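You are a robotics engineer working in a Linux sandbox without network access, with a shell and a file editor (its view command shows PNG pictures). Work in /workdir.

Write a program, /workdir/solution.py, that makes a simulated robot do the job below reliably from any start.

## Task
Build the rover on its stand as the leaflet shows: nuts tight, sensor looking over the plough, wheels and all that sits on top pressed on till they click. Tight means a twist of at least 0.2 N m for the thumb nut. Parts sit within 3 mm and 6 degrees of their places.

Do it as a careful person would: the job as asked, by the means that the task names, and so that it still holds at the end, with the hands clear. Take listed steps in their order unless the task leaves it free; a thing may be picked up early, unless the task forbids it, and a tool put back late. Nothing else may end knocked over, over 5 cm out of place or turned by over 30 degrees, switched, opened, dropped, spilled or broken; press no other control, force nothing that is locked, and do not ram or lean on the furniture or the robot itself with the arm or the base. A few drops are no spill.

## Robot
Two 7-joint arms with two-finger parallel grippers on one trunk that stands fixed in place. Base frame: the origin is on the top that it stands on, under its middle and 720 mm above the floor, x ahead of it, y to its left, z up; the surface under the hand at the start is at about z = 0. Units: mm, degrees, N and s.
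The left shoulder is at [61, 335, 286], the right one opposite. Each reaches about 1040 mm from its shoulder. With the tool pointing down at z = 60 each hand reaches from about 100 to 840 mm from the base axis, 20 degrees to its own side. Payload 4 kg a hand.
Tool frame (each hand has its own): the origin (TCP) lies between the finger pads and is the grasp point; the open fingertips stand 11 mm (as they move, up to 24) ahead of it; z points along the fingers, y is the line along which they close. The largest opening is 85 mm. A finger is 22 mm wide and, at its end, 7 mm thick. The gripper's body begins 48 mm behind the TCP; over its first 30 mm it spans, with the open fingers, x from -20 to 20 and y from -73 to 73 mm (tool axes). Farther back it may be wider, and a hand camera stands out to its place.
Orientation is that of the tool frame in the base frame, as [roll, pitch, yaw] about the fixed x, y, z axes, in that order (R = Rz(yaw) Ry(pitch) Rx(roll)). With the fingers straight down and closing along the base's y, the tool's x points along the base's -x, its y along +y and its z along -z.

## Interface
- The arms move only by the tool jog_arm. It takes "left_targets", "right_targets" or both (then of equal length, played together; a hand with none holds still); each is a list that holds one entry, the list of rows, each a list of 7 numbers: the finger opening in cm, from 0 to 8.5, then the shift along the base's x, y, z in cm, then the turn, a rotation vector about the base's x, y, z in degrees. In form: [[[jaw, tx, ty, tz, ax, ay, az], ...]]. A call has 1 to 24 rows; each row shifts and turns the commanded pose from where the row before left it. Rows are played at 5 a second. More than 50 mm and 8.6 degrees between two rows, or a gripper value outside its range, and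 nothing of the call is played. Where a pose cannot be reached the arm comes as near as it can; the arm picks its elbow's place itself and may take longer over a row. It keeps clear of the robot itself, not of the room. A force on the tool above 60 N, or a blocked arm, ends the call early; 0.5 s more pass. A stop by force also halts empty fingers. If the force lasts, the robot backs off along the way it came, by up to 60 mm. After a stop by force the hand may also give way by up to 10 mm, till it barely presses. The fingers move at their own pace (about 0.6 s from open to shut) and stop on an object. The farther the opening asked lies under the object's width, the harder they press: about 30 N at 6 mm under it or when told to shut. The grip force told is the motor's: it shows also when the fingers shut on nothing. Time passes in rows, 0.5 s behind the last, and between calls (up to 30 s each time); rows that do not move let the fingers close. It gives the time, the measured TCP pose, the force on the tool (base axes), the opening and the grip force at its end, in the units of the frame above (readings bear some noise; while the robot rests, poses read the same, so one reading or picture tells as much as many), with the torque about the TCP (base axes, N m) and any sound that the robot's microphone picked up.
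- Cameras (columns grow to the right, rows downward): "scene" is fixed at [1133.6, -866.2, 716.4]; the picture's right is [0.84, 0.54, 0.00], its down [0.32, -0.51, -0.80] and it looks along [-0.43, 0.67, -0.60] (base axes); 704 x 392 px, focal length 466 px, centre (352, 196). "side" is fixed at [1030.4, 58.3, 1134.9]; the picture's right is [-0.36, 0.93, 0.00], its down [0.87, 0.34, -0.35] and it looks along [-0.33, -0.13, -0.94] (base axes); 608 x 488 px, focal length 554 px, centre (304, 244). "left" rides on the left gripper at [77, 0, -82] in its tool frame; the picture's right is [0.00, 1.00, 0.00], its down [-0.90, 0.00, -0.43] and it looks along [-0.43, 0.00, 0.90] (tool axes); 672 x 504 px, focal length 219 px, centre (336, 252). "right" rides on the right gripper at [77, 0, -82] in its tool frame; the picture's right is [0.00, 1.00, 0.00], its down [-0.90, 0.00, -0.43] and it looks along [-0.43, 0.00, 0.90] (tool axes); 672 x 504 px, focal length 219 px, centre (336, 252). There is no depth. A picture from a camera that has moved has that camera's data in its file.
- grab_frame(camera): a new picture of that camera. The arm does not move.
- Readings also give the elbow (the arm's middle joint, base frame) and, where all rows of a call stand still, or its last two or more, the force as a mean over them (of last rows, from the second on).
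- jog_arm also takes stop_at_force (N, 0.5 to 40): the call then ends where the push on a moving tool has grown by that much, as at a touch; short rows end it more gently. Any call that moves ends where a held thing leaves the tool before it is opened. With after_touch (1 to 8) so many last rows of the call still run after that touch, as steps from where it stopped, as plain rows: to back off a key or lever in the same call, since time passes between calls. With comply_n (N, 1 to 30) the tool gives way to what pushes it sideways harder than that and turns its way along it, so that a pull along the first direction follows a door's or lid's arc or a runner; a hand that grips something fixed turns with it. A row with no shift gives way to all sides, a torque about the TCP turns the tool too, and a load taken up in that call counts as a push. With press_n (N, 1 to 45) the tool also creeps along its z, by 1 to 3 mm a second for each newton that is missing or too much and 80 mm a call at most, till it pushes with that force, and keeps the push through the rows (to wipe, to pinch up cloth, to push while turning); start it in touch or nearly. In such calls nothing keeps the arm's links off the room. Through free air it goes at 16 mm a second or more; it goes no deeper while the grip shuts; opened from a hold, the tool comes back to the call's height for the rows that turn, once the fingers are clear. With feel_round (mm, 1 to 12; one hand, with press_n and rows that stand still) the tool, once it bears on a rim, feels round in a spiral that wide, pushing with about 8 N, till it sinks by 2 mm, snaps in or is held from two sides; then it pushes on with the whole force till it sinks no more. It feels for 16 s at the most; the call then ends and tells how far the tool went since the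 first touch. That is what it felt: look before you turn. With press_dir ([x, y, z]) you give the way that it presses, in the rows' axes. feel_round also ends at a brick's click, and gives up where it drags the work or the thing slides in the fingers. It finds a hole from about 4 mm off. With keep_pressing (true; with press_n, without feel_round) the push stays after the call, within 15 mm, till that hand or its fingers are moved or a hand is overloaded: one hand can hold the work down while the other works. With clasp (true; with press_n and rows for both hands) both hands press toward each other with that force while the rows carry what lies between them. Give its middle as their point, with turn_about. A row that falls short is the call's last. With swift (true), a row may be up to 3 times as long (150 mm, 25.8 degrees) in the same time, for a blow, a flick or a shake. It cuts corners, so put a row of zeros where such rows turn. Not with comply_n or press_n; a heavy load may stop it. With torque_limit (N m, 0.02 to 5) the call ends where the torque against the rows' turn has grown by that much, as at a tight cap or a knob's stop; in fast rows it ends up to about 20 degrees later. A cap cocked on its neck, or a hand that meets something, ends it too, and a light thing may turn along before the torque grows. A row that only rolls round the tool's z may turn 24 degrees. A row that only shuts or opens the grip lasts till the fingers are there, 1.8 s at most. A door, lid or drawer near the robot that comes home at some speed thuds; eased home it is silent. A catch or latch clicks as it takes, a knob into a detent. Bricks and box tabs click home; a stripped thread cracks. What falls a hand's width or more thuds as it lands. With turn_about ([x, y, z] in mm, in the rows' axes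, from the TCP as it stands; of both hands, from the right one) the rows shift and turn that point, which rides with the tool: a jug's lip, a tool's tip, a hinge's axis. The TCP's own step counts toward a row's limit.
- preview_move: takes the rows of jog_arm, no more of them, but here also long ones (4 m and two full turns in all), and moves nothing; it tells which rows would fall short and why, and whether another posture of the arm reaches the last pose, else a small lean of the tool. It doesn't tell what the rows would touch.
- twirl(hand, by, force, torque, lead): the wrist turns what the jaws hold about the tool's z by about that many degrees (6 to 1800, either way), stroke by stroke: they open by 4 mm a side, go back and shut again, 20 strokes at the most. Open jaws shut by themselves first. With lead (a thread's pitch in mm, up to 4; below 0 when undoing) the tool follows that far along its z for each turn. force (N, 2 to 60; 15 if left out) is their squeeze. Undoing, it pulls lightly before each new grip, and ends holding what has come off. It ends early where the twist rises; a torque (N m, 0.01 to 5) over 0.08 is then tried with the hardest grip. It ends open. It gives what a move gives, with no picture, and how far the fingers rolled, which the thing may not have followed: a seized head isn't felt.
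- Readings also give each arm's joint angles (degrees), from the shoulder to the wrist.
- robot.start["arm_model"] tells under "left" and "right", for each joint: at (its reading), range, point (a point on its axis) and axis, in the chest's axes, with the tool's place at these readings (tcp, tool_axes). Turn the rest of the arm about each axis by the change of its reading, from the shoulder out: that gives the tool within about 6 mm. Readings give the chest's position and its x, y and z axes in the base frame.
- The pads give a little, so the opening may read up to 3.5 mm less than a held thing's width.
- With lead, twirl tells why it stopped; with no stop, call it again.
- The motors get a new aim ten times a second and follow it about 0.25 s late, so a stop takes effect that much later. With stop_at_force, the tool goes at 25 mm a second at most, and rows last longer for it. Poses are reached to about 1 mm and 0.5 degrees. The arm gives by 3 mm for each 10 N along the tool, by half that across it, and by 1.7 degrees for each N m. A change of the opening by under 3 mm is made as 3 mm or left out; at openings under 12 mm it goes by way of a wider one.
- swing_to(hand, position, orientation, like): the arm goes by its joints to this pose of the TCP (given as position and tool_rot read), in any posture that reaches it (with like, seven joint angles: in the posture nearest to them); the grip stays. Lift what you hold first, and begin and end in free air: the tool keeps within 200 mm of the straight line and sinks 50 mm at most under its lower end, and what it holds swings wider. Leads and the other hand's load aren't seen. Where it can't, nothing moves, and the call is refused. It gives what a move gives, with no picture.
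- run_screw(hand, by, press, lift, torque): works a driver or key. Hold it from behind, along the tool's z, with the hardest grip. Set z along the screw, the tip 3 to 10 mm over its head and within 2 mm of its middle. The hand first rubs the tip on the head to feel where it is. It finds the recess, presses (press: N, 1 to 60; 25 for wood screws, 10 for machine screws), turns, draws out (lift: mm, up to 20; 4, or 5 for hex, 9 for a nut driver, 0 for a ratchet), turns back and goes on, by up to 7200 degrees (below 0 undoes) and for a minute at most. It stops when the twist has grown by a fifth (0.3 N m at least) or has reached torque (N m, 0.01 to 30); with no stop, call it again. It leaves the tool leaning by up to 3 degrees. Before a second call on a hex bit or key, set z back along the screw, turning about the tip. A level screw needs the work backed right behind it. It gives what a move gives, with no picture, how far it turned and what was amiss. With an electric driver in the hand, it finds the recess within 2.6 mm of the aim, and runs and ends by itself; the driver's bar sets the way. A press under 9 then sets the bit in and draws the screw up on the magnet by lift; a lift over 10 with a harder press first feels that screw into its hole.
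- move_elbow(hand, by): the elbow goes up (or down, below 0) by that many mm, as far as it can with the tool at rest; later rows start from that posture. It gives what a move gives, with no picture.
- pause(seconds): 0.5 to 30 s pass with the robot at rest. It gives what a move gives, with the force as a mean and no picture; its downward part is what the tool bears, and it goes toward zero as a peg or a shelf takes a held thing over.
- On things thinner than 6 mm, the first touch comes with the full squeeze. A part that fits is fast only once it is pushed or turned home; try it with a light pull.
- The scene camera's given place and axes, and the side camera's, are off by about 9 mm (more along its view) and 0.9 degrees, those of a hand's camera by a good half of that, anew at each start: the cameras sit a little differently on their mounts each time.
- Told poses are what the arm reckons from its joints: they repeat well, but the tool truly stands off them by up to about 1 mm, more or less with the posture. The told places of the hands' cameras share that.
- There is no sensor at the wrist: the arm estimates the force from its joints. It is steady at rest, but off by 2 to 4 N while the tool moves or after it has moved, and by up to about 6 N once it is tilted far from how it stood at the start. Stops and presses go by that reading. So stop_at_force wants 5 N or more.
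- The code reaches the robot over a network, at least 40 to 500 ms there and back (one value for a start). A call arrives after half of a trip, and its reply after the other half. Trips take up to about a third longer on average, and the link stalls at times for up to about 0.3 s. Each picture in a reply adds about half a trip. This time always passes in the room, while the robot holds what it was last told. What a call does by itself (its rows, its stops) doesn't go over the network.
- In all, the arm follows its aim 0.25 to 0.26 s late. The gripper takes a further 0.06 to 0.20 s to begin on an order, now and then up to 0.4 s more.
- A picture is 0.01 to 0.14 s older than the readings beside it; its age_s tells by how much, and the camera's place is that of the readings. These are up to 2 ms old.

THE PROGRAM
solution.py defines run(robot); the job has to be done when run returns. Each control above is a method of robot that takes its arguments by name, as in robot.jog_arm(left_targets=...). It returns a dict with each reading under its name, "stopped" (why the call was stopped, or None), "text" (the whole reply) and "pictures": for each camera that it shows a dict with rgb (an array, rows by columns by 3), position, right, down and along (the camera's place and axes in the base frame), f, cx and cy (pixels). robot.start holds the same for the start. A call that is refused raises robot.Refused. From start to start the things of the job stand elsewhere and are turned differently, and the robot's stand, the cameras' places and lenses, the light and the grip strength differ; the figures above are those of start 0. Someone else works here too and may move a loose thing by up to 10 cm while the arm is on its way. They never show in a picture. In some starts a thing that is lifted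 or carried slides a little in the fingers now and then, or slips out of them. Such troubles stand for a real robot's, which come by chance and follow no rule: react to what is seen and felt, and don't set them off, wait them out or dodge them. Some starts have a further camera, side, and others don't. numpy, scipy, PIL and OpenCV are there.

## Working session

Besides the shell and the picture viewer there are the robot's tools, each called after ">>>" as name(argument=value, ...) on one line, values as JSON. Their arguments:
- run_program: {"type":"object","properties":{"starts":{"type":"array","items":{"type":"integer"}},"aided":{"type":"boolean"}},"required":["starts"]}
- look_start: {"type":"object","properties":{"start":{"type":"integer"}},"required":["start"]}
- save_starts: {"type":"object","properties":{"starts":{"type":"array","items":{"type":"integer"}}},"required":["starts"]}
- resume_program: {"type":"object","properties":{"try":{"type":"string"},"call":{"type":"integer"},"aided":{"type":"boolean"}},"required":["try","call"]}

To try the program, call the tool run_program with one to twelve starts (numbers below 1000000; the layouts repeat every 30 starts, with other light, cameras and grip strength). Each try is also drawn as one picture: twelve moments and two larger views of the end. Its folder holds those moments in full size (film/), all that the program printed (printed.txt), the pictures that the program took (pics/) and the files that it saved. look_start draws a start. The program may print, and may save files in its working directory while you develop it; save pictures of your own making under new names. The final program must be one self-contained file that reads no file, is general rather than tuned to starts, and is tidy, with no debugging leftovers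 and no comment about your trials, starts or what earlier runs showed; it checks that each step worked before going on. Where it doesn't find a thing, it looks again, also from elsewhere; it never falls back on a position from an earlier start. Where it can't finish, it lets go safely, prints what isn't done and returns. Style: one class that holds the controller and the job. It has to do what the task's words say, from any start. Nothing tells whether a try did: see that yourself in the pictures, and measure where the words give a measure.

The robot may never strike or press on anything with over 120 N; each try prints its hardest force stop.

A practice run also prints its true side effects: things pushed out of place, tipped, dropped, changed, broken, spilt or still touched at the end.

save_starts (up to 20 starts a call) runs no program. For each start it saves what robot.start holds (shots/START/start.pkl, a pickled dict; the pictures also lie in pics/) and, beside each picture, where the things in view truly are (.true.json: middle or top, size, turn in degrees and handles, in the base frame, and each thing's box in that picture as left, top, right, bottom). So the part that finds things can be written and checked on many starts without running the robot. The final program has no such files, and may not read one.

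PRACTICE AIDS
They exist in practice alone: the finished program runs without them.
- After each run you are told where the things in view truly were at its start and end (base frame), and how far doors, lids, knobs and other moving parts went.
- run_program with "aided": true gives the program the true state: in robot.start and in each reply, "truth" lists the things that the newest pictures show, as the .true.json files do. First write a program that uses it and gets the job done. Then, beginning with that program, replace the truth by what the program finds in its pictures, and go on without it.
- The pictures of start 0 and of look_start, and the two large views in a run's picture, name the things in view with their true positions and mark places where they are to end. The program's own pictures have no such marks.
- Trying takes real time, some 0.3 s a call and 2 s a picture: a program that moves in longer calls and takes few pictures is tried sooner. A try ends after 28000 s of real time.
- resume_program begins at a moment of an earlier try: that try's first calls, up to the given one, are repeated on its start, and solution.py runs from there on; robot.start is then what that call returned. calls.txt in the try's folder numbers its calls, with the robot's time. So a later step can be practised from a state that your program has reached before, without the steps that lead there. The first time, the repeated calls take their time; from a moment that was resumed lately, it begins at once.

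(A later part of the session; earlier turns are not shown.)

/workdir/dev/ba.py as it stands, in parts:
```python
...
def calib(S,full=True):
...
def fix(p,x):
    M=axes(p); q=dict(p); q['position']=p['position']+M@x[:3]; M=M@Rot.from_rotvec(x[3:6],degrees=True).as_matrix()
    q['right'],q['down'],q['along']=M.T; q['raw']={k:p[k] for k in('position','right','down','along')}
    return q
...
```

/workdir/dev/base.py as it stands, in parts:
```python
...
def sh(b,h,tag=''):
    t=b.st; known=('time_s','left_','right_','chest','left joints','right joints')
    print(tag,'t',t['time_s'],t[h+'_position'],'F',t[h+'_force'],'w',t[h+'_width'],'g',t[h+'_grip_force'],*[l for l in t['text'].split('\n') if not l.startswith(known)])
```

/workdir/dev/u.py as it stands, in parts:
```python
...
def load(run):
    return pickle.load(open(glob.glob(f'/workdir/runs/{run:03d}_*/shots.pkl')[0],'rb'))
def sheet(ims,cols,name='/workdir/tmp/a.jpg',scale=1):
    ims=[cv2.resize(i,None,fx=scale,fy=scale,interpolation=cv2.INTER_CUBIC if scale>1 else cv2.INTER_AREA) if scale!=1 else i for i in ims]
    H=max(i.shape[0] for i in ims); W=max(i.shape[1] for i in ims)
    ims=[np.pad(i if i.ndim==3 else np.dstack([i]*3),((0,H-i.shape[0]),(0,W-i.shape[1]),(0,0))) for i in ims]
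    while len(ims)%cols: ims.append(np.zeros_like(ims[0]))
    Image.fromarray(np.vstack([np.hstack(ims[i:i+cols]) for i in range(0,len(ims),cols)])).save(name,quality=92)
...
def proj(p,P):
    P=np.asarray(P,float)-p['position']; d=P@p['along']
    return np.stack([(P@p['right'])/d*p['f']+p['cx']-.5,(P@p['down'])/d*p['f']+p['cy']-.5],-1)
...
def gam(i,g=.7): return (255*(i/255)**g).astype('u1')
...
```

View /workdir/tmp/a.jpg

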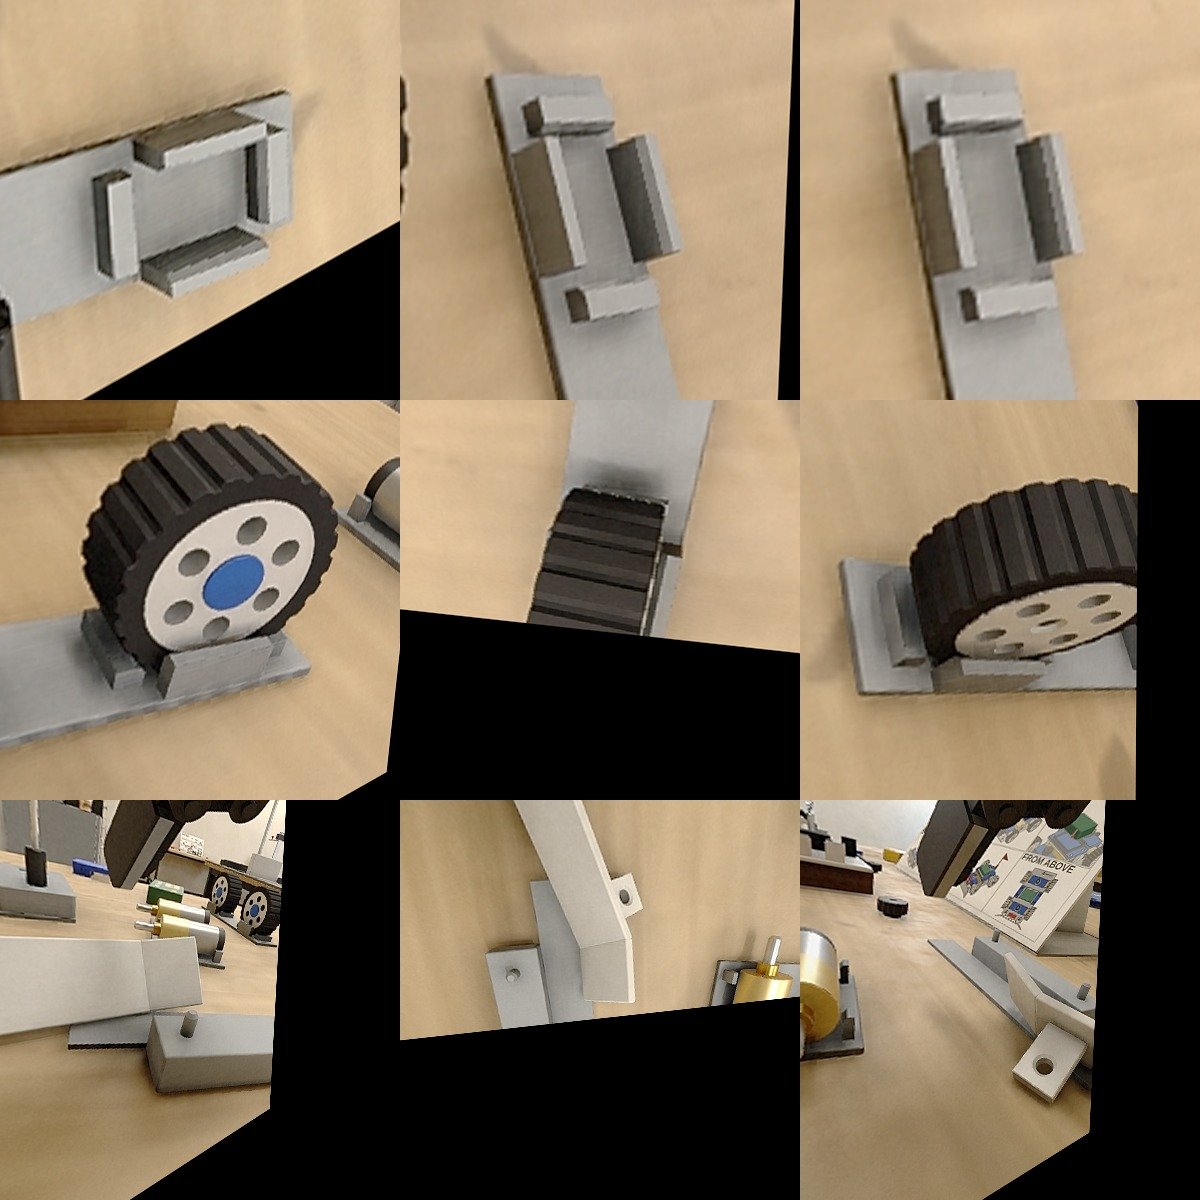

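```bash
mkdir -p /workdir/src; cd /workdir/src; cat > s1_geometry.py <<'E'
"""Builds the rover on its stand, step by step as the leaflet shows.

Every thing is modelled as a few coloured convex prisms. The hand cameras find the things by
their colours and measure them by their edges; a planner picks the hand and the grip that suit
both the place where a part lies and its seat. Units are mm, degrees and N; poses are 4 x 4.
"""
from functools import lru_cache
from itertools import product
from types import SimpleNamespace as Record

import cv2
import numpy as np
from numpy.linalg import inv, norm
from scipy.optimize import least_squares
from scipy.spatial import cKDTree
from scipy.spatial.transform import Rotation

# ---------------------------------------------------------------------------------- geometry

UP = np.array([0.0, 0.0, 1.0])
SIDES = (-1, 1)
BLACK, PALE, BLUE, RED, GREEN, YELLOW, METAL, ANY = range(8)


def pose(at=(0, 0, 0), **turns):
    """The frame at a place, turned about its own axes in the order given."""
    frame = np.eye(4)
    for axis, angle in turns.items():
        i, j = ("xyz".index(axis) + np.array([1, 2])) % 3
        c, s = np.cos(np.radians(angle)), np.sin(np.radians(angle))
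        frame[:, [i, j]] = frame[:, [i, j]] @ [[c, -s], [s, c]]
    frame[:3, 3] = at
    return frame


def motion(step):
    """The pose for a shift and a rotation vector."""
    frame = pose(step[:3])
    frame[:3, :3] = Rotation.from_rotvec(step[3:6], degrees=True).as_matrix()
    return frame


def turn_of(frame):
    return Rotation.from_matrix(frame[:3, :3]).as_rotvec(degrees=True)


def angle_between(a, b):
    return np.degrees(np.arccos(np.clip(a @ b, -1, 1)))


def carry(frame, points):
    return np.asarray(points, float) @ frame[:3, :3].T + frame[:3, 3]


def unit(vectors):
    return vectors / np.maximum(norm(vectors, axis=-1, keepdims=True), 1e-9)


def span(extent):
    return (-extent, extent) if np.isscalar(extent) else extent


def prism(colour, section, extent, axis=2, smooth=False, solid=True, edged=True):
    """A convex section drawn out along an axis; one that isn't solid only marks its far rim."""
    corners = np.array([np.roll([a, b, c], axis + 1) for c in span(extent) for a, b in section])
    return Record(colour=colour, corners=corners * 1.0, smooth=smooth, solid=solid, edged=edged)


def box(colour, x, y, z, **options):
    (x0, x1), (y0, y1) = span(x), span(y)
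    return prism(colour, [(x0, y0), (x1, y0), (x1, y1), (x0, y1)], z, **options)


def rod(colour, radius, extent, at=(0, 0), **options):
    count = 8 if radius < 5 else 14 if radius < 10 else 24
    angles = (np.arange(count) + 0.5) * 2 * np.pi / count
    radius *= np.pi / count / np.sin(np.pi / count)
    section = np.c_[np.cos(angles), np.sin(angles)] * radius + at
    return prism(colour, section, extent, smooth=True, **options)


def hole(radius, level, at=(0, 0), facing=1, axis=2):
    return rod(ANY, radius, (level - facing, level), at, axis=axis, solid=False)


def faces_of(corners):
    """The outward planes of a prism: its sides, then its two ends."""
    count = len(corners) // 2
    axis, rim = corners[count] - corners[0], corners[:count]
    normals = unit(np.vstack([np.cross(np.roll(rim, -1, 0) - rim, axis), axis, axis]))
    origins = np.vstack([rim, corners[0], corners[count]])
    normals *= np.sign(((origins - corners.mean(0)) * normals).sum(1))[:, None]
    return np.c_[normals, -(normals * origins).sum(1)]


def bulk_of(prisms):
    """What the tests for touching and hiding need of some prisms."""
    faces = [faces_of(p.corners) for p in prisms if p.solid]
    corners = np.vstack([p.corners for p in prisms])
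    middle = (corners.min(0) + corners.max(0)) / 2
    return Record(prisms=prisms, walls=np.vstack(faces), corners=corners, middle=middle,
                  firsts=np.cumsum([0] + [len(f) for f in faces[:-1]]),
                  radius=norm(corners - middle, axis=1).max())


def distance_to(shape, points):
    """How far points lie outside a shape; inside it is below zero."""
    heights = shape.walls[:, :3] @ points.T + shape.walls[:, 3:]
    return np.min([part.max(0) for part in np.split(heights, shape.firsts[1:])], 0)


def hidden_by(shape, eye, points):
    start = (shape.walls[:, :3] @ eye + shape.walls[:, 3] + 0.05).astype("f4")
    end = (points @ shape.walls[:, :3].T + shape.walls[:, 3] + 0.05).astype("f4")
    with np.errstate(all="ignore"):
        crossing = start / (start - end)
    enters = np.where(start > 0, np.where(end > 0, 2, crossing), 0)
    leaves = np.where((start <= 0) & (end > 0), crossing, 1)
    return (np.maximum.reduceat(enters, shape.firsts, 1)
            < np.minimum.reduceat(leaves, shape.firsts, 1)).any(1)


def skin_of(corners, spacing):
    """Points all over a prism, and the number of the face that each lies on."""
    count = len(corners) // 2
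    ends = [list(range(count)), list(range(count, 2 * count))]
    sides = [[i, (i + 1) % count, (i + 1) % count + count, i + count] for i in range(count)]
    points, faces = [], []
    for face, ring in enumerate(sides + ends):
        for k in range(1, len(ring) - 1):
            origin = corners[ring[0]]
            legs = corners[ring[k:k + 2]] - origin
            share = norm(np.cross(*legs)) / 2 / spacing ** 2
            number = int(share + len(points) * 0.618 % 1)
            mix = (np.arange(number)[:, None] + len(faces) + 1) * [0.7549, 0.5698] % 1
            points.append(origin + np.where(mix.sum(1, keepdims=True) > 1, 1 - mix, mix) @ legs)
            faces += [face] * number
    return np.vstack(points), faces


def shape_of(prisms, spacing=2.5):
    """Prisms with their edges and with coloured points on their outside."""
    shape = bulk_of(prisms)
    planes, edges, skin = np.empty((0, 4)), [], []
    for p in prisms:
        n, first, faces = len(p.corners) // 2, len(planes), faces_of(p.corners)
        planes = np.vstack([planes, faces])
        for i in range(n if p.edged else 0):
            j = (i + 1) % n
            kinds = [(i + n, j + n, i, n + 1, True), (i, j, i, n, True),
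                     (j, j + n, i, j, not p.smooth)]
            for a, b, f, g, sharp in kinds if p.solid else [(i + n, j + n, n + 1, n + 1, True)]:
                edges.append((p.corners[a], p.corners[b] - p.corners[a],
                              (first + f, first + g), sharp))
        if p.solid:
            points, on = skin_of(p.corners, spacing)
            skin.append(np.c_[points, faces[on, :3], np.full(len(on), p.colour)])
    skin = np.vstack(skin)
    skin = skin[distance_to(shape, skin[:, :3] + 0.2 * skin[:, 3:6]) > 0.1]
    shape.points, shape.normals, shape.colours = skin[:, :3], skin[:, 3:6], skin[:, 6].astype(int)
    shape.starts, shape.runs, shape.between, shape.sharp = map(np.array, zip(*edges))
    shape.planes = planes
    cloud = np.vstack([shape.corners, shape.points])
    shape.cloud = cloud[np.unique(cloud // (2 * spacing), axis=0, return_index=True)[1]]
    return shape


E
cat > s2_parts.py <<'E'
# ------------------------------------------------------------------------------------ things


def chassis_prisms():
    """The chassis on its stand: origin on the table, x to the front."""
    prisms = [box(PALE, 109.6, 61.7, (26.6, 30.6)), box(ANY, 110, 45, (0, 26), edged=False),
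              rod(BLACK, 7.9, (30.6, 50.1), (-98.1, 0)), hole(3.2, 50.1, (-98.1, 0)),
              box(BLACK, (90.4, 106), 15.7, (30.6, 50.1))]
    for s in SIDES:
        prisms += [box(BLACK, (s * 45, s * 79), 4.7, (30.6, 48.2)),
                   rod(METAL, 3, (48.2, 75), (s * 62, 0)),
                   box(BLACK, 25.7, (s * 45.1, s * 47.8), (30.6, 42.4)),
                   box(METAL, 40, (s * 58.4, s * 62), (30.6, 42.2)),
                   rod(METAL, 6.1, (30.6, 34.7), (98.1, s * 44.1)),
                   rod(METAL, 3, (34.7, 46.1), (98.1, s * 44.1)),
                   box(ANY, 21.9, (s * 62.5, s * 66), (0, 31.8), edged=False),
                   box(ANY, (s * 110.2, s * 114.4), 29.9, (0, 31.8), edged=False)]
    for s, t in product(SIDES, SIDES):
        prisms += [box(BLACK, (s * 23.1, s * 25.7), (t * 16.3, t * 45.1), (30.6, 42.4)),
                   rod(METAL, 4.5, (30.6, 66.4), (s * 16, t * 53.1)),
                   rod(METAL, 3, (66.4, 73.1), (s * 16, t * 53.1))]
        for side in SIDES:
            cradle, wall = s * 62 + side * np.array([[13.1, 17.5], [5.9, 22]])
            prisms += [box(BLACK, cradle, (t * 4.7, t * 12.9), (30.6, 44.4)),
                       box(BLACK, cradle, (t * 48.1, t * 58.2), (30.6, 44.4)),
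                       box(METAL, wall, (t * 58.2, t * 62), (30.6, 47.7))]
    return prisms


def clamp_prisms():
    legs = [box(BLUE, (s * 12.9, s * 17), (t * 18.6, t * 44), (0, 10.5))
            for s, t in product(SIDES, SIDES)]
    return [box(BLUE, 17, 44, (10.3, 17.9)), hole(3.8, 17.9)] + legs


def deck_prisms():
    prisms = [box(BLUE, 27.2, 61, (0, 6.2))]
    for s in SIDES:
        prisms += [box(BLACK, (s * 23.8, s * 27.6), 40.8, (6.2, 14.2)),
                   box(BLACK, 27.6, (s * 36.6, s * 40.8), (6.2, 14.2))]
        prisms += [hole(4, level, (s * 16, t * 53.4), facing)
                   for t in SIDES for level, facing in ((6.2, 1), (0, -1))]
    return prisms


def plough_prisms():
    prisms = [box(PALE, 1.9, 58.6, (0, 34.4))]
    for s in SIDES:
        wing = [(-1.9, s * 58.6), (1.9, s * 58.2), (13.3, s * 83.2), (9.9, s * 84.8)]
        prisms += [prism(PALE, wing, (0, 34.4)),
                   box(PALE, (-28.3, -1.5), (s * 34.9, s * 52.9), (14.9, 22.4)),
                   hole(3.4, 22.4, (-18.8, s * 44)), hole(3.4, 14.9, (-18.8, s * 44), -1)]
    return prisms


SHAPES = {
    "chassis": shape_of(chassis_prisms()),
    "leaflet": shape_of([prism(PALE, [(3, 0), (276, -158), (3, -158)], 210, axis=1)], 7),
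    "motor": shape_of([rod(BLACK, 12.5, (-25.8, -20.3), axis=1),
                       rod(METAL, 12.5, (-20.3, 4.8), axis=1),
                       rod(YELLOW, 12.5, (4.8, 25.8), axis=1), rod(ANY, 3.4, (25.8, 31.6), axis=1),
                       rod(METAL, 2, (31.6, 46.1), axis=1)], 2),
    "clamp": shape_of(clamp_prisms()),
    "nut": shape_of([rod(BLACK, 13.7, (4.9, 14.8)), rod(METAL, 7, (0, 4.9)),
                     hole(3.4, 14.8), hole(3.4, 0, facing=-1)], 1.5),
    "wheel": shape_of([rod(BLACK, 28.8, 10.3, axis=1), rod(PALE, 22.3, 11, axis=1),
                       rod(BLUE, 7.6, (11, 12), axis=1), hole(3.4, -11, facing=-1, axis=1)]),
    "battery": shape_of([box(YELLOW, 21.7, 43.6, (0.5, 25.4)), box(PALE, 16, 35.4, (25.4, 26.3))]),
    "deck": shape_of(deck_prisms()),
    "controller": shape_of([box(GREEN, 22.8, 35.7, (0, 24.5))]),
    "plough": shape_of(plough_prisms()),
    "mast": shape_of([rod(BLACK, 6.8, (23.3, 49.5)), rod(PALE, 2.1, (49.5, 124)),
                      rod(ANY, 2.8, (8, 23.3), edged=False),
                      prism(RED, [(2, 92), (2, 121.6), (44, 107.5)], 0.6, axis=0)], 1.5),
    "sensor": shape_of([box(RED, 6.7, 21.5, (15.5, 38.1)), box(METAL, 3.3, 9.9, (0, 15.5))]
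                       + [rod(METAL, 7.7, (6.7, 13.9), (s * 11.8, 26.5), axis=0) for s in SIDES],
                       2),
}


def fingertip(opening):
    """How far the fingertips stand ahead of the TCP."""
    return np.sqrt(57.15 ** 2 - (opening / 2 - 5) ** 2) - 32.1


@lru_cache(maxsize=None)
def gripper(opening):
    """The hand with its camera and wrist, in the tool frame."""
    y, tip = opening / 2, fingertip(opening)
    prisms = [box(ANY, 30, 42, (-90, -62)), rod(ANY, 46, (-310, -90)),
              box(ANY, (30, 104), 27, (-150, -70))]
    for s in SIDES:
        pad = [(y, tip), (y + 7, tip), (y + 8, tip - 38), (y, tip - 38)]
        knuckle = [(y + 7, tip - 19), (y + 13, tip - 22), (y + 31, tip - 48), (y + 2, tip - 48)]
        links = [(y + 3, tip - 39), (y + 31, tip - 47), (max(y + 31, 63), tip - 100), (10, -78)]
        prisms += [prism(ANY, np.array(section) * [s, 1], half, axis=0)
                   for section, half in ((pad, 11), (knuckle, 13), (links, 20))]
    return bulk_of(prisms)


E
cat > ../dev/t1.py <<'E'
import pickle,sys
sys.path.insert(0,'/workdir/dev')
from u import sheet,gam,load
from ba import fix
exec(open('/workdir/src/s1_geometry.py').read()+open('/workdir/src/s2_parts.py').read())
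print({k:(len(s.points),len(s.cloud),len(s.walls),len(s.starts)) for k,s in SHAPES.items()})
X={'left':np.array([2.14,-3.21,4.93,-0.14,0.32,0]),'right':np.array([-4.83,1.22,4.72,0.50,-0.21,0.67])}
S={s['tag']:fix(s,X[s['cam']]) for s in load(12)}
import u
ims=[]
for p in (pickle.load(open('/workdir/dev/S27.pkl','rb'))[3],S['sensor open'],S['mast open'],S['plough set']):
    w=p['state'][p['cam']+'_width']; T=pose(p['state'][p['cam']+'_position']); T[:3,:3]=Rotation.from_euler('xyz',p['state'][p['cam']+'_tool_rot'],degrees=True).as_matrix()
    im=cv2.resize(gam(p['rgb'],.45),None,fx=2,fy=2,interpolation=cv2.INTER_CUBIC)
    for q in gripper(w).prisms[3:]+gripper(w).prisms[:1]:
        P=carry(T,q.corners); d=(P-p['position'])@p['along']
        cv2.polylines(im,[cv2.convexHull((u.proj(p,P[d>3])*2+1).astype('i4'))],True,(0,255,0),1)
    ims.append(im[520:,200:1144])
sheet(ims,2)
E
cd ..; time python dev/t1.py
```

```text
{'chassis': (24327, 4950, 414, 854), 'leaflet': (7277, 1888, 5, 9), 'motor': (1328, 394, 98, 264), 'clamp': (1647, 384, 30, 68), 'nut': (992, 249, 42, 130), 'wheel': (1449, 403, 68, 194), 'battery': (2274, 558, 12, 24), 'deck': (3185, 726, 30, 124), 'controller': (1959, 462, 6, 12), 'plough': (2586, 597, 30, 92), 'mast': (1761, 435, 41, 75), 'sensor': (1295, 322, 44, 108)}
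real	0m1.010s
user	0m1.064s
sys	0m0.310s
```

View /workdir/tmp/a.jpg

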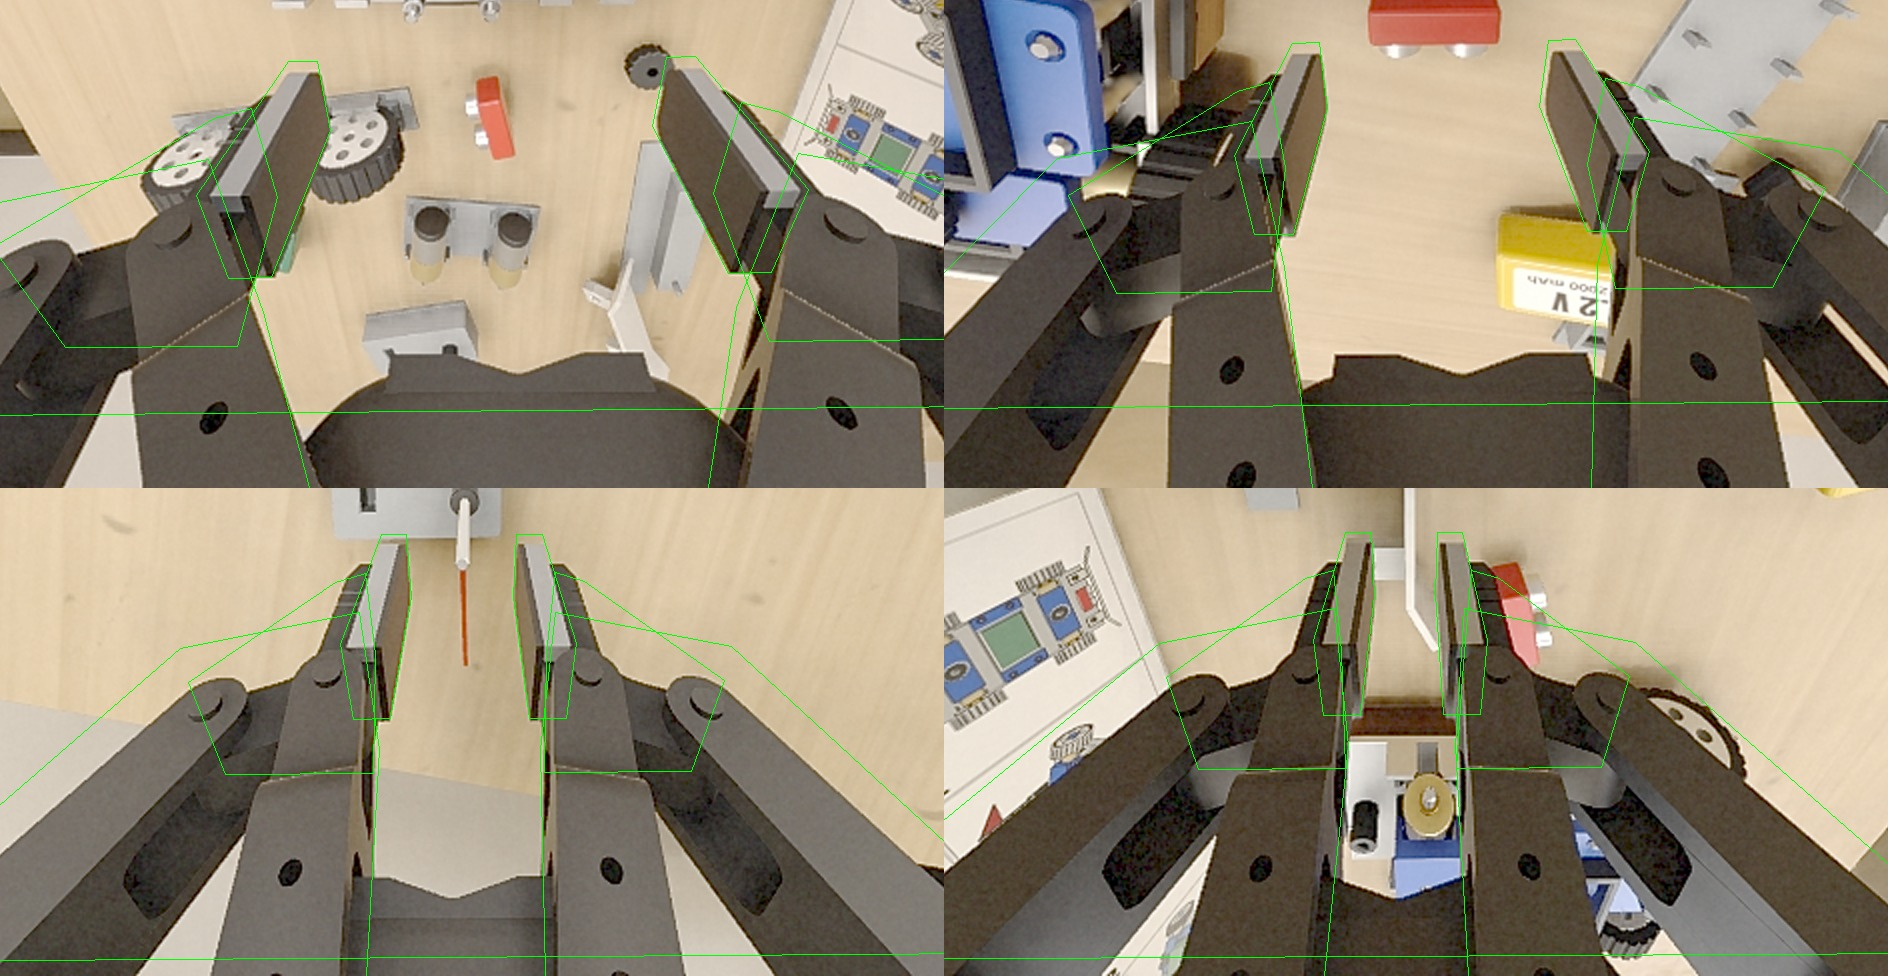

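```bash
cd /workdir/src; python - <<'E'
s=open('s2_parts.py').read()
s=s.replace("(opening / 2 - 5) ** 2) - 32.1","(opening / 2 - 5.7) ** 2) - 32.9")
s=s.replace("prisms = [box(ANY, 30, 42, (-90, -62)), rod(ANY, 46, (-310, -90)),\n              box(ANY, (30, 104), 27, (-150, -70))]","prisms = [rod(ANY, 46, (-310, -80)), box(ANY, (30, 104), 27, (-150, -70)),\n              prism(ANY, [(-48, -16), (-48, 16), (-80, 40), (-80, -40)], 38, axis=1)]")
s=s.replace("knuckle = [(y + 7, tip - 19), (y + 13, tip - 22),","knuckle = [(y + 7, tip - 14), (y + 14, tip - 16),")
s=s.replace("links = [(y + 3, tip - 39), (y + 31, tip - 47),","links = [(y + 3, tip - 42), (y + 31, tip - 50),")
open('s2_parts.py','w').write(s)
E
cat > s3_vision.py <<'E'
# ------------------------------------------------------------------------------------ vision


def view_of(picture, mount=np.eye(4), tool=None, opening=None):
    """A picture with its camera's pose; a hand camera's fingers are marked as blind."""
    told = pose(picture["position"])
    axes = np.transpose([picture[name] for name in ("right", "down", "along")])
    told[:3, :3] = Rotation.from_matrix(axes).as_matrix()
    image = cv2.GaussianBlur(np.asarray(picture["rgb"], "f4"), (0, 0), 0.6)
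    view = Record(image=image, told=told, pose=told @ mount, focal=picture["f"],
                  centre=np.array([picture["cx"], picture["cy"]]) - 0.5,
                  open=np.ones(image.shape[:2], "u1"), tints=None)
    if tool is not None:
        blot(view, view.open, gripper(round(opening)).prisms[2:], tool, 2)
    bench = np.array(list(product(range(300, 900, 10), range(-600, 600, 10), [0])))
    pixels = project(view, bench)
    wood = sample(image, pixels[sample(view.open, pixels) > 0])
    wood = wood[(wood[:, 0] > wood[:, 1]) & (wood[:, 1] > 1.1 * wood[:, 2])]
    view.wood = np.median(wood if len(wood) > 20 else image.reshape(-1, 3), 0)
    return view


def project(view, points):
    seen = (points - view.pose[:3, 3]) @ view.pose[:3, :3]
    return view.focal * seen[..., :2] / np.maximum(seen[..., 2:], 1) + view.centre


def sample(image, pixels):
    """The picture's values at any array of places; zero outside of it."""
    flat = pixels.reshape(-1, 2).astype("f4")
    grid = np.pad(flat, ((0, 512 - len(flat) % 512), (0, 0))).reshape(-1, 512, 2)
    values = cv2.remap(image, grid, None, cv2.INTER_LINEAR).reshape(-1, *image.shape[2:])
    return values[:len(flat)].reshape(pixels.shape[:-1] + image.shape[2:])


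def blot(view, mask, prisms, frame, border):
    """Clears the part of a mask that some prisms cover."""
    for p in prisms:
        outline = cv2.convexHull(project(view, carry(frame, p.corners)).round().astype("i4"))
        cv2.fillConvexPoly(mask, outline, 0)
        if border:
            cv2.polylines(mask, [outline], True, 0, 2 * border)


def without(view, things, border=1):
    """The view, blind also where these things stand."""
    mask = view.open.copy()
    for thing in things:
        blot(view, mask, SHAPES[thing.kind].prisms, thing.pose, border)
    return Record(**{**vars(view), "open": mask})


def outline_of(shape, frame, view):
    """Points on the edges that the view shows of a shape, and the edges' directions."""
    eye = carry(inv(frame), view.pose[:3, 3])
    facing = (shape.planes[:, :3] @ eye + shape.planes[:, 3] > 0)[shape.between]
    edges = np.flatnonzero((facing[:, 0] != facing[:, 1]) | (facing[:, 0] & shape.sharp))
    ends = np.cumsum(norm(shape.runs[edges], axis=1))
    marks = np.arange(0.5, ends[-1], max(1.5, ends[-1] / 1200))
    index = np.searchsorted(ends, marks)
    directions = unit(shape.runs[edges[index]])
    points = (shape.starts + shape.runs)[edges[index]] - (ends[index] - marks)[:, None] * directions
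    shown = sample(view.open, project(view, carry(frame, points))) > 0
    shown[shown] = ~hidden_by(shape, eye, points[shown])
    return points[shown], directions[shown]


def match_edges(view, frame, points, directions, reach):
    """For points on a shape's edges, where the picture has an edge within reach (pixels)."""
    pixels = project(view, carry(frame, points))
    along = unit(project(view, carry(frame, points + 0.1 * directions)) - pixels)
    across = along[:, ::-1] * [1, -1]
    steps = np.arange(-reach - 1, reach + 1.01, 0.5)
    lines = pixels[:, None] + steps[:, None] * across[:, None]
    left, middle, right = (sample(view.image, lines + k * along[:, None]) / view.wood
                           for k in (-1, 0, 1))
    profile = (left + middle + right) / 3
    slope = norm(profile[:, 2:] - profile[:, :-2], axis=2)
    before, peak, after = slope[:, :-2], slope[:, 1:-1], slope[:, 2:]
    is_edge = (peak >= before) & (peak > after) & (peak > norm(left - right, axis=2)[:, 2:-2])
    is_edge &= sample(view.open, lines[:, 2:-2]) > 0
    merit = is_edge * np.sqrt(peak) * np.exp(-(steps[2:-2] / reach) ** 2)
    best = np.arange(len(points)), merit.argmax(1)
    bend = np.minimum(before - 2 * peak + after, -1e-6)
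    offsets = steps[2:-2][best[1]] + (is_edge * 0.25 * (before - after) / bend)[best]
    return Record(view=view, points=points, across=across, offsets=offsets,
                  pixels=pixels + offsets[:, None] * across,
                  weights=is_edge[best] * np.clip((peak[best] - 0.03) / 0.1, 0, 1))


def misses(match, frame, view=None):
    """By how many pixels the edges of a shape at this pose miss the picture's."""
    pixels = project(view or match.view, carry(frame, match.points))
    return ((pixels - match.pixels) * match.across).sum(1)


FLAT = (20, 20, 0.01, 0.01, 0.01, 20)
FREE = (20, 20, 20, 20, 20, 20)


def fit(shape, frame, views, freedom, reaches=(4, 3, 2, 1.5), axes=np.eye(4)):
    """Moves a shape till its edges meet the pictures'; gives its pose and the share that do.

    freedom is how far it is likely to be off along and about the axes.
    """
    pivot = axes.copy()
    pivot[:3, 3] = carry(frame, shape.middle)
    rest, step, stiffness = inv(pivot) @ frame, np.zeros(6), 4 / np.square(freedom)
    for reach in reaches:
        matches = [match_edges(v, frame, *outline_of(shape, frame, v), reach) for v in views]
        weights = np.concatenate([m.weights for m in matches])
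        trials = [pivot @ motion(step + nudge) @ rest for nudge in 0.01 * np.eye(7, 6)]
        errors = np.array([np.concatenate([misses(m, t) for m in matches]) for t in trials])
        slopes, change = (errors[:6] - errors[6]) * 100, np.zeros(6)
        for scale in (reach, reach / 2, reach / 3):
            left_over = errors[6] + change @ slopes
            weighted = slopes * weights / (1 + (left_over / scale) ** 2) ** 2
            change = -np.linalg.solve(weighted @ slopes.T + np.diag(stiffness),
                                      weighted @ errors[6] + stiffness * step)
        step += change
        frame = pivot @ motion(step) @ rest
    met = np.minimum(3 * weights, 1) * np.exp(-((errors[6] + change @ slopes) / 0.9) ** 2)
    return frame, met.sum() / (len(met) + 10)


E
cat > ../dev/L.py <<'E'
import pickle,sys,glob,time,os
os.environ['OMP_NUM_THREADS']='1';os.environ['OPENBLAS_NUM_THREADS']='1'
sys.path.insert(0,'/workdir/dev')
from u import sheet,gam
open('/workdir/dev/sol.py','w').write(''.join(open(f).read() for f in sorted(glob.glob('/workdir/src/s*.py'))))
from sol import *
import sol
np.set_printoptions(precision=2,suppress=True,linewidth=200)
NAMES={'drive motor':'motor','motor clamp':'clamp','rover battery':'battery','thumb nut':'nut','rover wheel':'wheel','deck':'deck','controller':'controller','plough':'plough'}
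def tool_of(p):
    h=p['cam']; T=pose(p['state'][h+'_position']); T[:3,:3]=Rotation.from_euler('xyz',p['state'][h+'_tool_rot'],degrees=True).as_matrix(); return T
def mk(p,mount=np.eye(4)):
    v=view_of(p,mount,tool_of(p),p['state'][p['cam']+'_width']) if p['cam'] in('left','right') else view_of(p)
    v.cam=p['cam']; v.tag=p['tag']; return v
def shots(i,run=13): return pickle.load(open(f'/workdir/runs/{run:03d}_start{i}/shots.pkl','rb'))
def starts(i):
    s=pickle.load(open(f'/workdir/shots/{i}/start.pkl','rb')); return [dict(p,cam=c,tag='start',state=s) for c,p in s['pictures'].items()]
def truth(S):
    return list({(t['name'],tuple(t['centre'])):t for s in S for t in s['truth'] or []}.values())
def draw(v,things,scale=2,crop=None):
    im=cv2.resize(gam(np.clip(v.image,0,255).astype('u1'),.8),None,fx=scale,fy=scale,interpolation=cv2.INTER_CUBIC)
    for k,T in things:
        for q in project(v,carry(T,outline_of(SHAPES[k],T,v)[0])): cv2.circle(im,tuple(((q+.5)*scale).astype(int).tolist()),0 if scale<3 else 1,(0,255,0),-1)
    if crop:
        c=((project(v,carry(things[0][1],SHAPES[things[0][0]].middle))+.5)*scale); im=cv2.getRectSubPix(im,(crop,crop),tuple(np.clip(c,0,[im.shape[1]-1,im.shape[0]-1]).round().tolist()))
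    return im
def desc(T): return f"{T[:3,3].round(1)} {Rotation.from_matrix(T[:3,:3]).as_euler('xyz',degrees=True).round(1)}"
E
cat > ../dev/t2.py <<'E'
from L import *
ims=[]
for i,k in ((0,6),(1,11),(2,12),(3,4),(4,13),(5,9),(7,14),(8,15),(9,7),(10,6),(11,13),(6,15)):
    v=mk(shots(i)[k]); n=np.log((v.image+6)/(v.wood+6)); print(i,v.wood)
    ims.append(np.clip(v.image/v.wood*[190,155,115],0,255).astype('u1')[:400])
sheet(ims,3,scale=.9)
E
cd ../dev; python t2.py
```

```text
0 [168.15 135.21  90.76]
1 [147.38 125.98  91.62]
2 [247.56 208.33 146.96]
3 [231.26 182.69 130.71]
4 [187.11 159.41 113.08]
5 [190.16 165.77 123.85]
7 [189.38 155.72 117.74]
8 [173.77 141.31 103.61]
9 [179.76 149.05 108.6 ]
10 [232.51 183.02 127.55]
11 [199.85 169.12 120.76]
6 [178.85 148.55 103.62]
```

View /workdir/tmp/a.jpg

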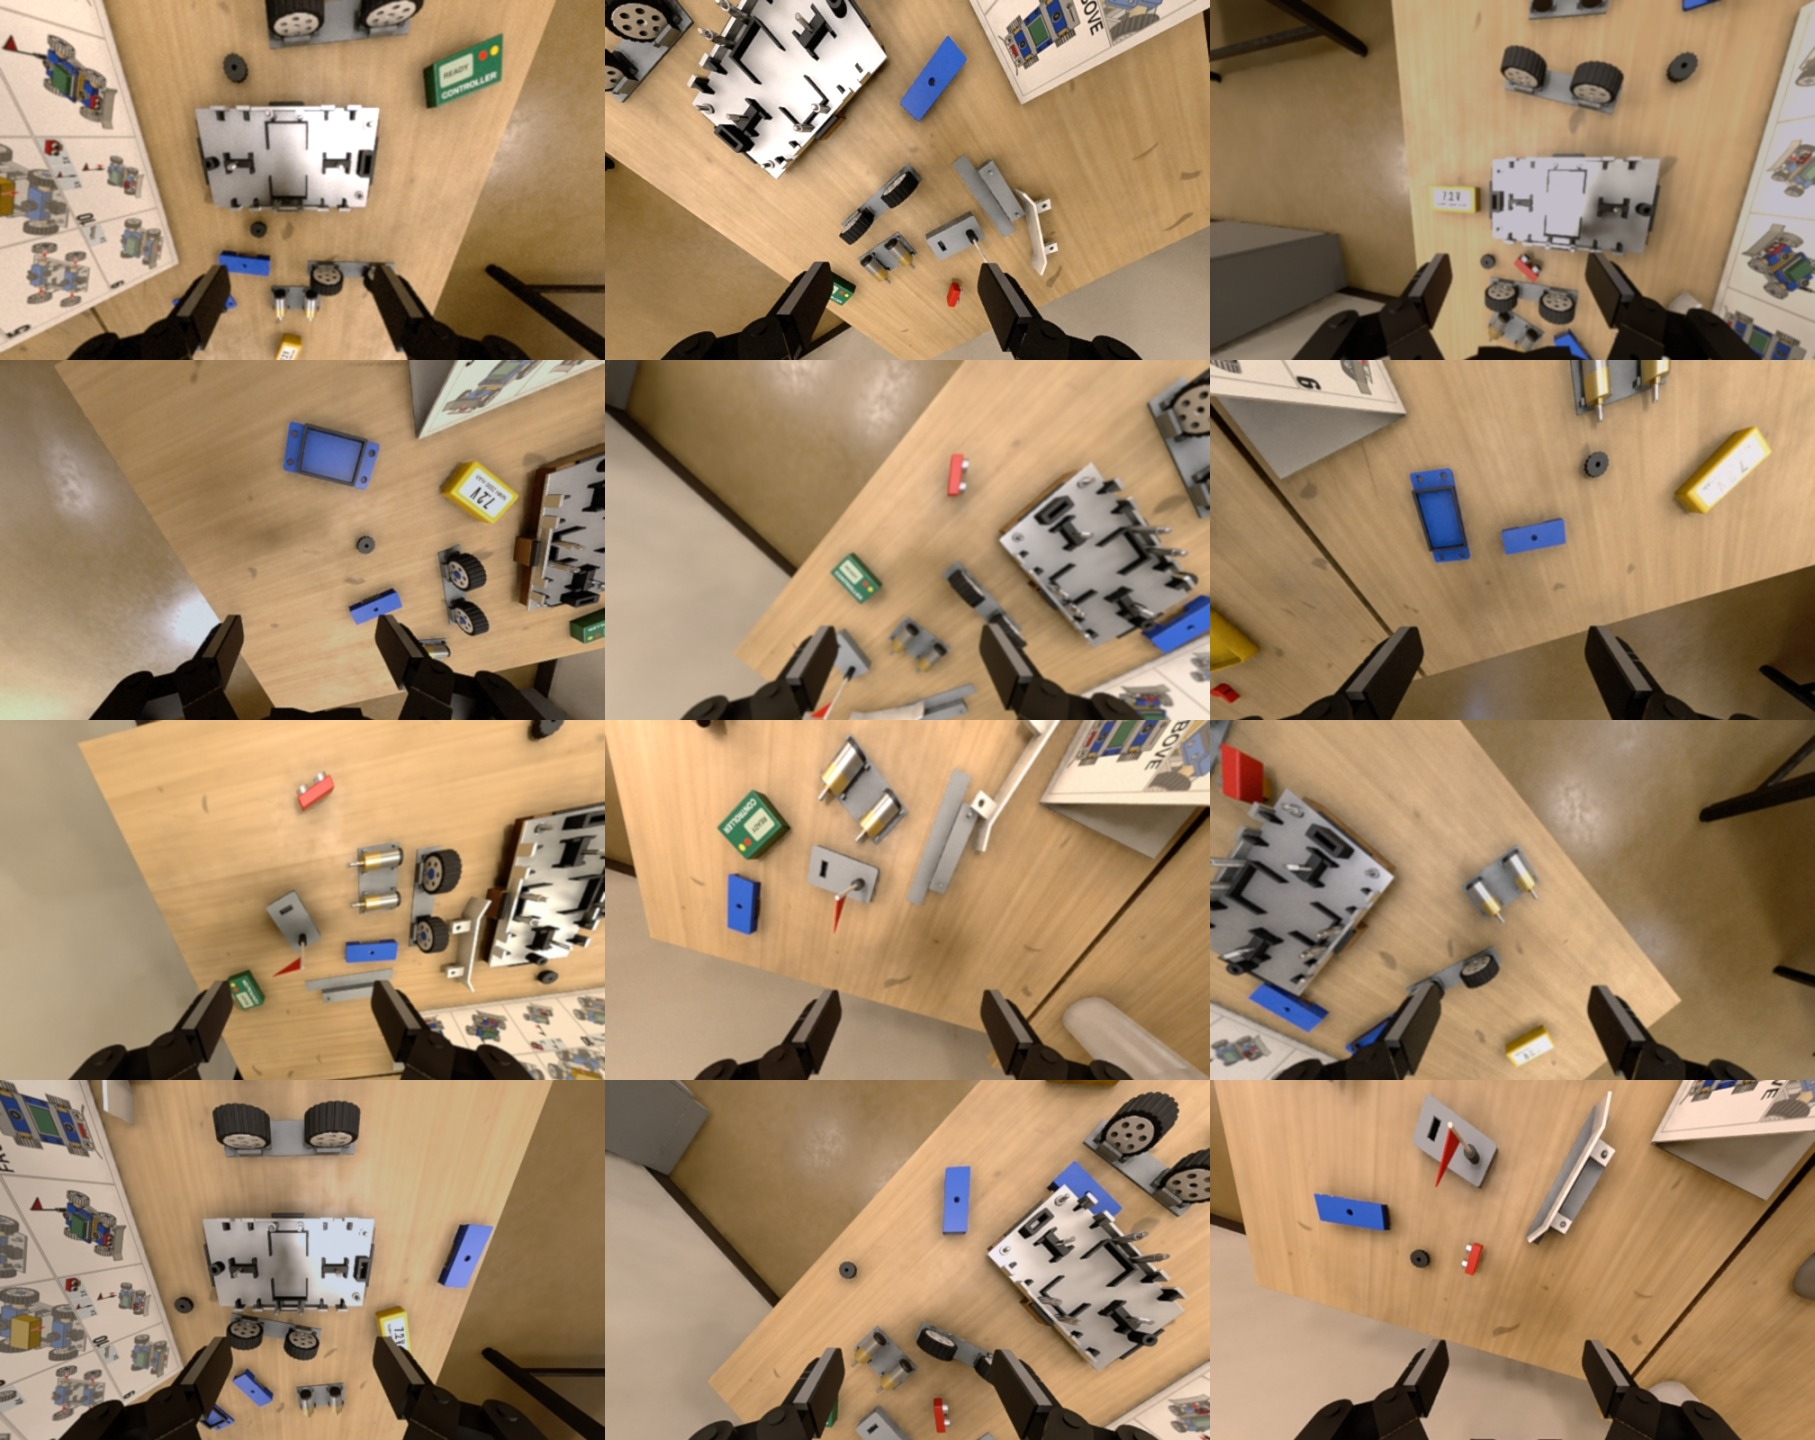

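```bash
cd /workdir/dev; cat > t3.py <<'E'
from L import *
import ba,io,contextlib
D={}; X={}
for i in range(12):
    S=shots(i); V=[]
    for h in('left','right'):
        Q=[s for s in S if s['cam']==h]
        with contextlib.redirect_stdout(io.StringIO()): x=ba.calib([{**s,**{k:np.array(s[k]) for k in('position','right','down','along')}} for s in Q])
        X[i,h]=x; V+=[mk(s,motion(x)) for s in Q]
    out=[]
    for t in truth(S):
        k=NAMES[t['name']]; c=np.array(t['centre'],float); sh=SHAPES[k]
        if k=='plough' and t['tilt']>8: continue
        W=sorted([v for v in V if sample(v.open,project(v,c[None]))[0]],key=lambda v:norm(v.pose[:3,3]-c))[:4]
        best=[]
        for f in (90,-90):
            T=pose(c,z=t['yaw']+f)@pose(-sh.middle)
            if k not in('motor','wheel','plough'): T[2,3]=0
            best.append(fit(sh,T,W,FLAT if k!='plough' else FREE))
        T,q=max(best,key=lambda b:b[1]); out.append(f"{k[:3]} {q:.2f} {norm((carry(T,sh.middle)-c)[:2]):.1f}")
        for v in W:
            eye=carry(inv(T),v.pose[:3,3]); ok=((eye-sh.points)*sh.normals).sum(1)>0; ok&=~hidden_by(sh,eye,sh.points)
            uv=project(v,carry(T,sh.points)); ok&=sample(v.open,uv)>0
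            n=np.log((sample(v.image,uv)+6)/(v.wood+6)); F=np.c_[n.mean(1),n[:,0]-n[:,1],n[:,2]-n[:,1]]
            for col in set(sh.colours): D.setdefault((k,col),[]).append(F[ok&(sh.colours==col)])
    cy=np.mean([t['centre'][1] for t in truth(S) if t['name']=='rover wheel'])
    for v in V:
        P=np.array(list(product(range(300,380,4),list(range(-500,-420,4))+list(range(330,520,4)),[0])))+[0,cy,0]; uv=project(v,P); ok=sample(v.open,uv)>0
        n=np.log((sample(v.image,uv)+6)/(v.wood+6)); D.setdefault(('wood',0),[]).append(np.c_[n.mean(1),n[:,0]-n[:,1],n[:,2]-n[:,1]][ok])
    print(i,X[i,'left'],X[i,'right']); print('   ',*out)
pickle.dump((D,X),open('col.pkl','wb'))
for k,F in D.items():
    F=np.vstack(F); print(k[0],k[1],*[np.percentile(F[:,j],[3,15,50,85,97]) for j in range(3)])
E
time python t3.py
```

```text
0 [  60.723  131.119 -249.674    2.701   -9.93     1.528] [   121.967  36488.257 -76523.664     24.424     24.85    -107.95 ]
    mot 0.11 3.1 mot 0.13 8.1 cla 0.13 6.1 mot 0.08 4.1 mot 0.12 5.8 cla 0.12 5.4 bat 0.15 3.4 nut 0.10 4.7 nut 0.10 4.8 whe 0.03 7.2 whe 0.06 8.5 whe 0.05 4.6 whe 0.04 4.7 dec 0.04 3.7 con 0.18 1.2
1 [  16.105  191.821 -285.64    10.288   -7.658   15.914] [  -3751.674 -473869.9    991552.458       1.269      29.746     -59.687]
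    mot 0.05 4.7 mot 0.08 4.0 cla 0.07 5.6 mot 0.09 9.8 mot 0.07 5.9 cla 0.06 3.7 bat 0.19 8.0 nut 0.06 6.0 nut 0.08 4.5 whe 0.05 11.7 whe 0.14 5.6 whe 0.09 2.4 whe 0.10 1.0 dec 0.07 3.8 con 0.07 7.7 plo 0.14 7.8
2 [-2.65   2.543 -1.835  0.019 -0.26   0.207] [  -19.653   836.335 -1646.611     6.87      2.386    -1.208]
    mot 0.13 7.9 mot 0.18 7.8 cla 0.12 11.3 mot 0.23 2.5 mot 0.21 1.6 cla 0.41 0.2 bat 0.31 1.1 nut 0.16 3.5 nut 0.31 1.9 whe 0.28 1.7 whe 0.27 0.8 whe 0.22 3.3 whe 0.30 1.4 dec 0.13 4.7 con 0.33 3.9 plo 0.63 0.7
3 [ -13.603 -319.351  669.81    -1.565    3.075   -2.431] [  -25.729   504.883 -1195.37     -3.769     5.502   -10.54 ]
    mot 0.13 13.4 mot 0.10 27.9 cla 0.03 11.8 mot 0.07 24.2 mot 0.07 4.2 cla 0.11 0.5 bat 0.10 14.2 nut 0.06 6.6 nut 0.08 5.0 whe 0.03 3.1 whe 0.03 12.7 whe 0.03 8.0 whe 0.11 14.6 dec 0.10 10.3 con 0.15 8.9 plo 0.05 6.3
4 [   25.993 -2215.346  4830.995     4.414     2.407     2.715] [  27.969  144.747 -141.378   12.433   -8.629  -11.308]
    mot 0.09 4.2 mot 0.08 4.6 cla 0.06 3.0 mot 0.09 4.5 mot 0.10 3.3 cla 0.04 3.7 bat 0.08 3.8 nut 0.17 2.4 nut 0.07 5.1 whe 0.05 2.1 whe 0.02 1.9 whe 0.11 4.9 whe 0.05 0.2 dec 0.09 4.3 con 0.03 0.3 plo 0.08 4.2
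5 [  2.644  35.954 -60.991   2.33   -0.362   1.099] [   29.73   3668.106 -7714.453    -1.141     1.269    -4.036]
    mot 0.10 1.2 mot 0.08 5.0 cla 0.16 58.8 mot 0.15 2.9 mot 0.10 1.2 cla 0.09 3.9 bat 0.04 9.7 nut 0.02 7.9 nut 0.08 3.0 whe 0.09 0.5 whe 0.07 5.5 whe 0.12 1.7 whe 0.16 4.7 dec 0.13 6.0 con 0.13 2.6
6 [ 27.629 -37.924 135.271   9.012 -11.375  25.736] [    -4.076   5875.761 -12540.77      -0.336      8.669    -17.156]
    mot 0.05 5.8 mot 0.02 1.9 cla 0.10 21.0 mot 0.03 3.8 mot 0.03 1.6 cla 0.01 5.6 bat 0.10 18.7 nut 0.05 0.1 nut 0.07 3.2 whe 0.03 3.8 whe 0.08 2.2 whe 0.04 1.6 whe 0.05 2.7 dec 0.09 5.3 con 0.05 1.2 plo 0.11 1.7
7 [  2.31   20.52  -51.578  -0.785  -0.394   0.16 ] [-14.015   6.182 158.209   0.662  -7.344  15.595]
    mot 0.07 2.3 mot 0.13 0.8 cla 0.10 5.4 mot 0.16 4.1 mot 0.17 4.7 cla 0.23 3.3 bat 0.05 0.9 nut 0.04 5.6 nut 0.07 0.8 whe 0.12 1.1 whe 0.18 1.5 whe 0.09 2.2 whe 0.16 2.9 dec 0.06 0.4 con 0.13 2.7 plo 0.20 1.8Traceback (most recent call last):
  File "/workdir/dev/t3.py", line 19, in <module>
    best.append(fit(sh,T,W,FLAT if k!='plough' else FREE))
                ~~~^^^^^^^^^^^^^^^^^^^^^^^^^^^^^^^^^^^^^^
  File "/workdir/dev/sol.py", line 378, in fit
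    weights = np.concatenate([m.weights for m in matches])
ValueError: need at least one array to concatenate

real	0m33.905s
user	0m32.197s
sys	0m1.563s
```

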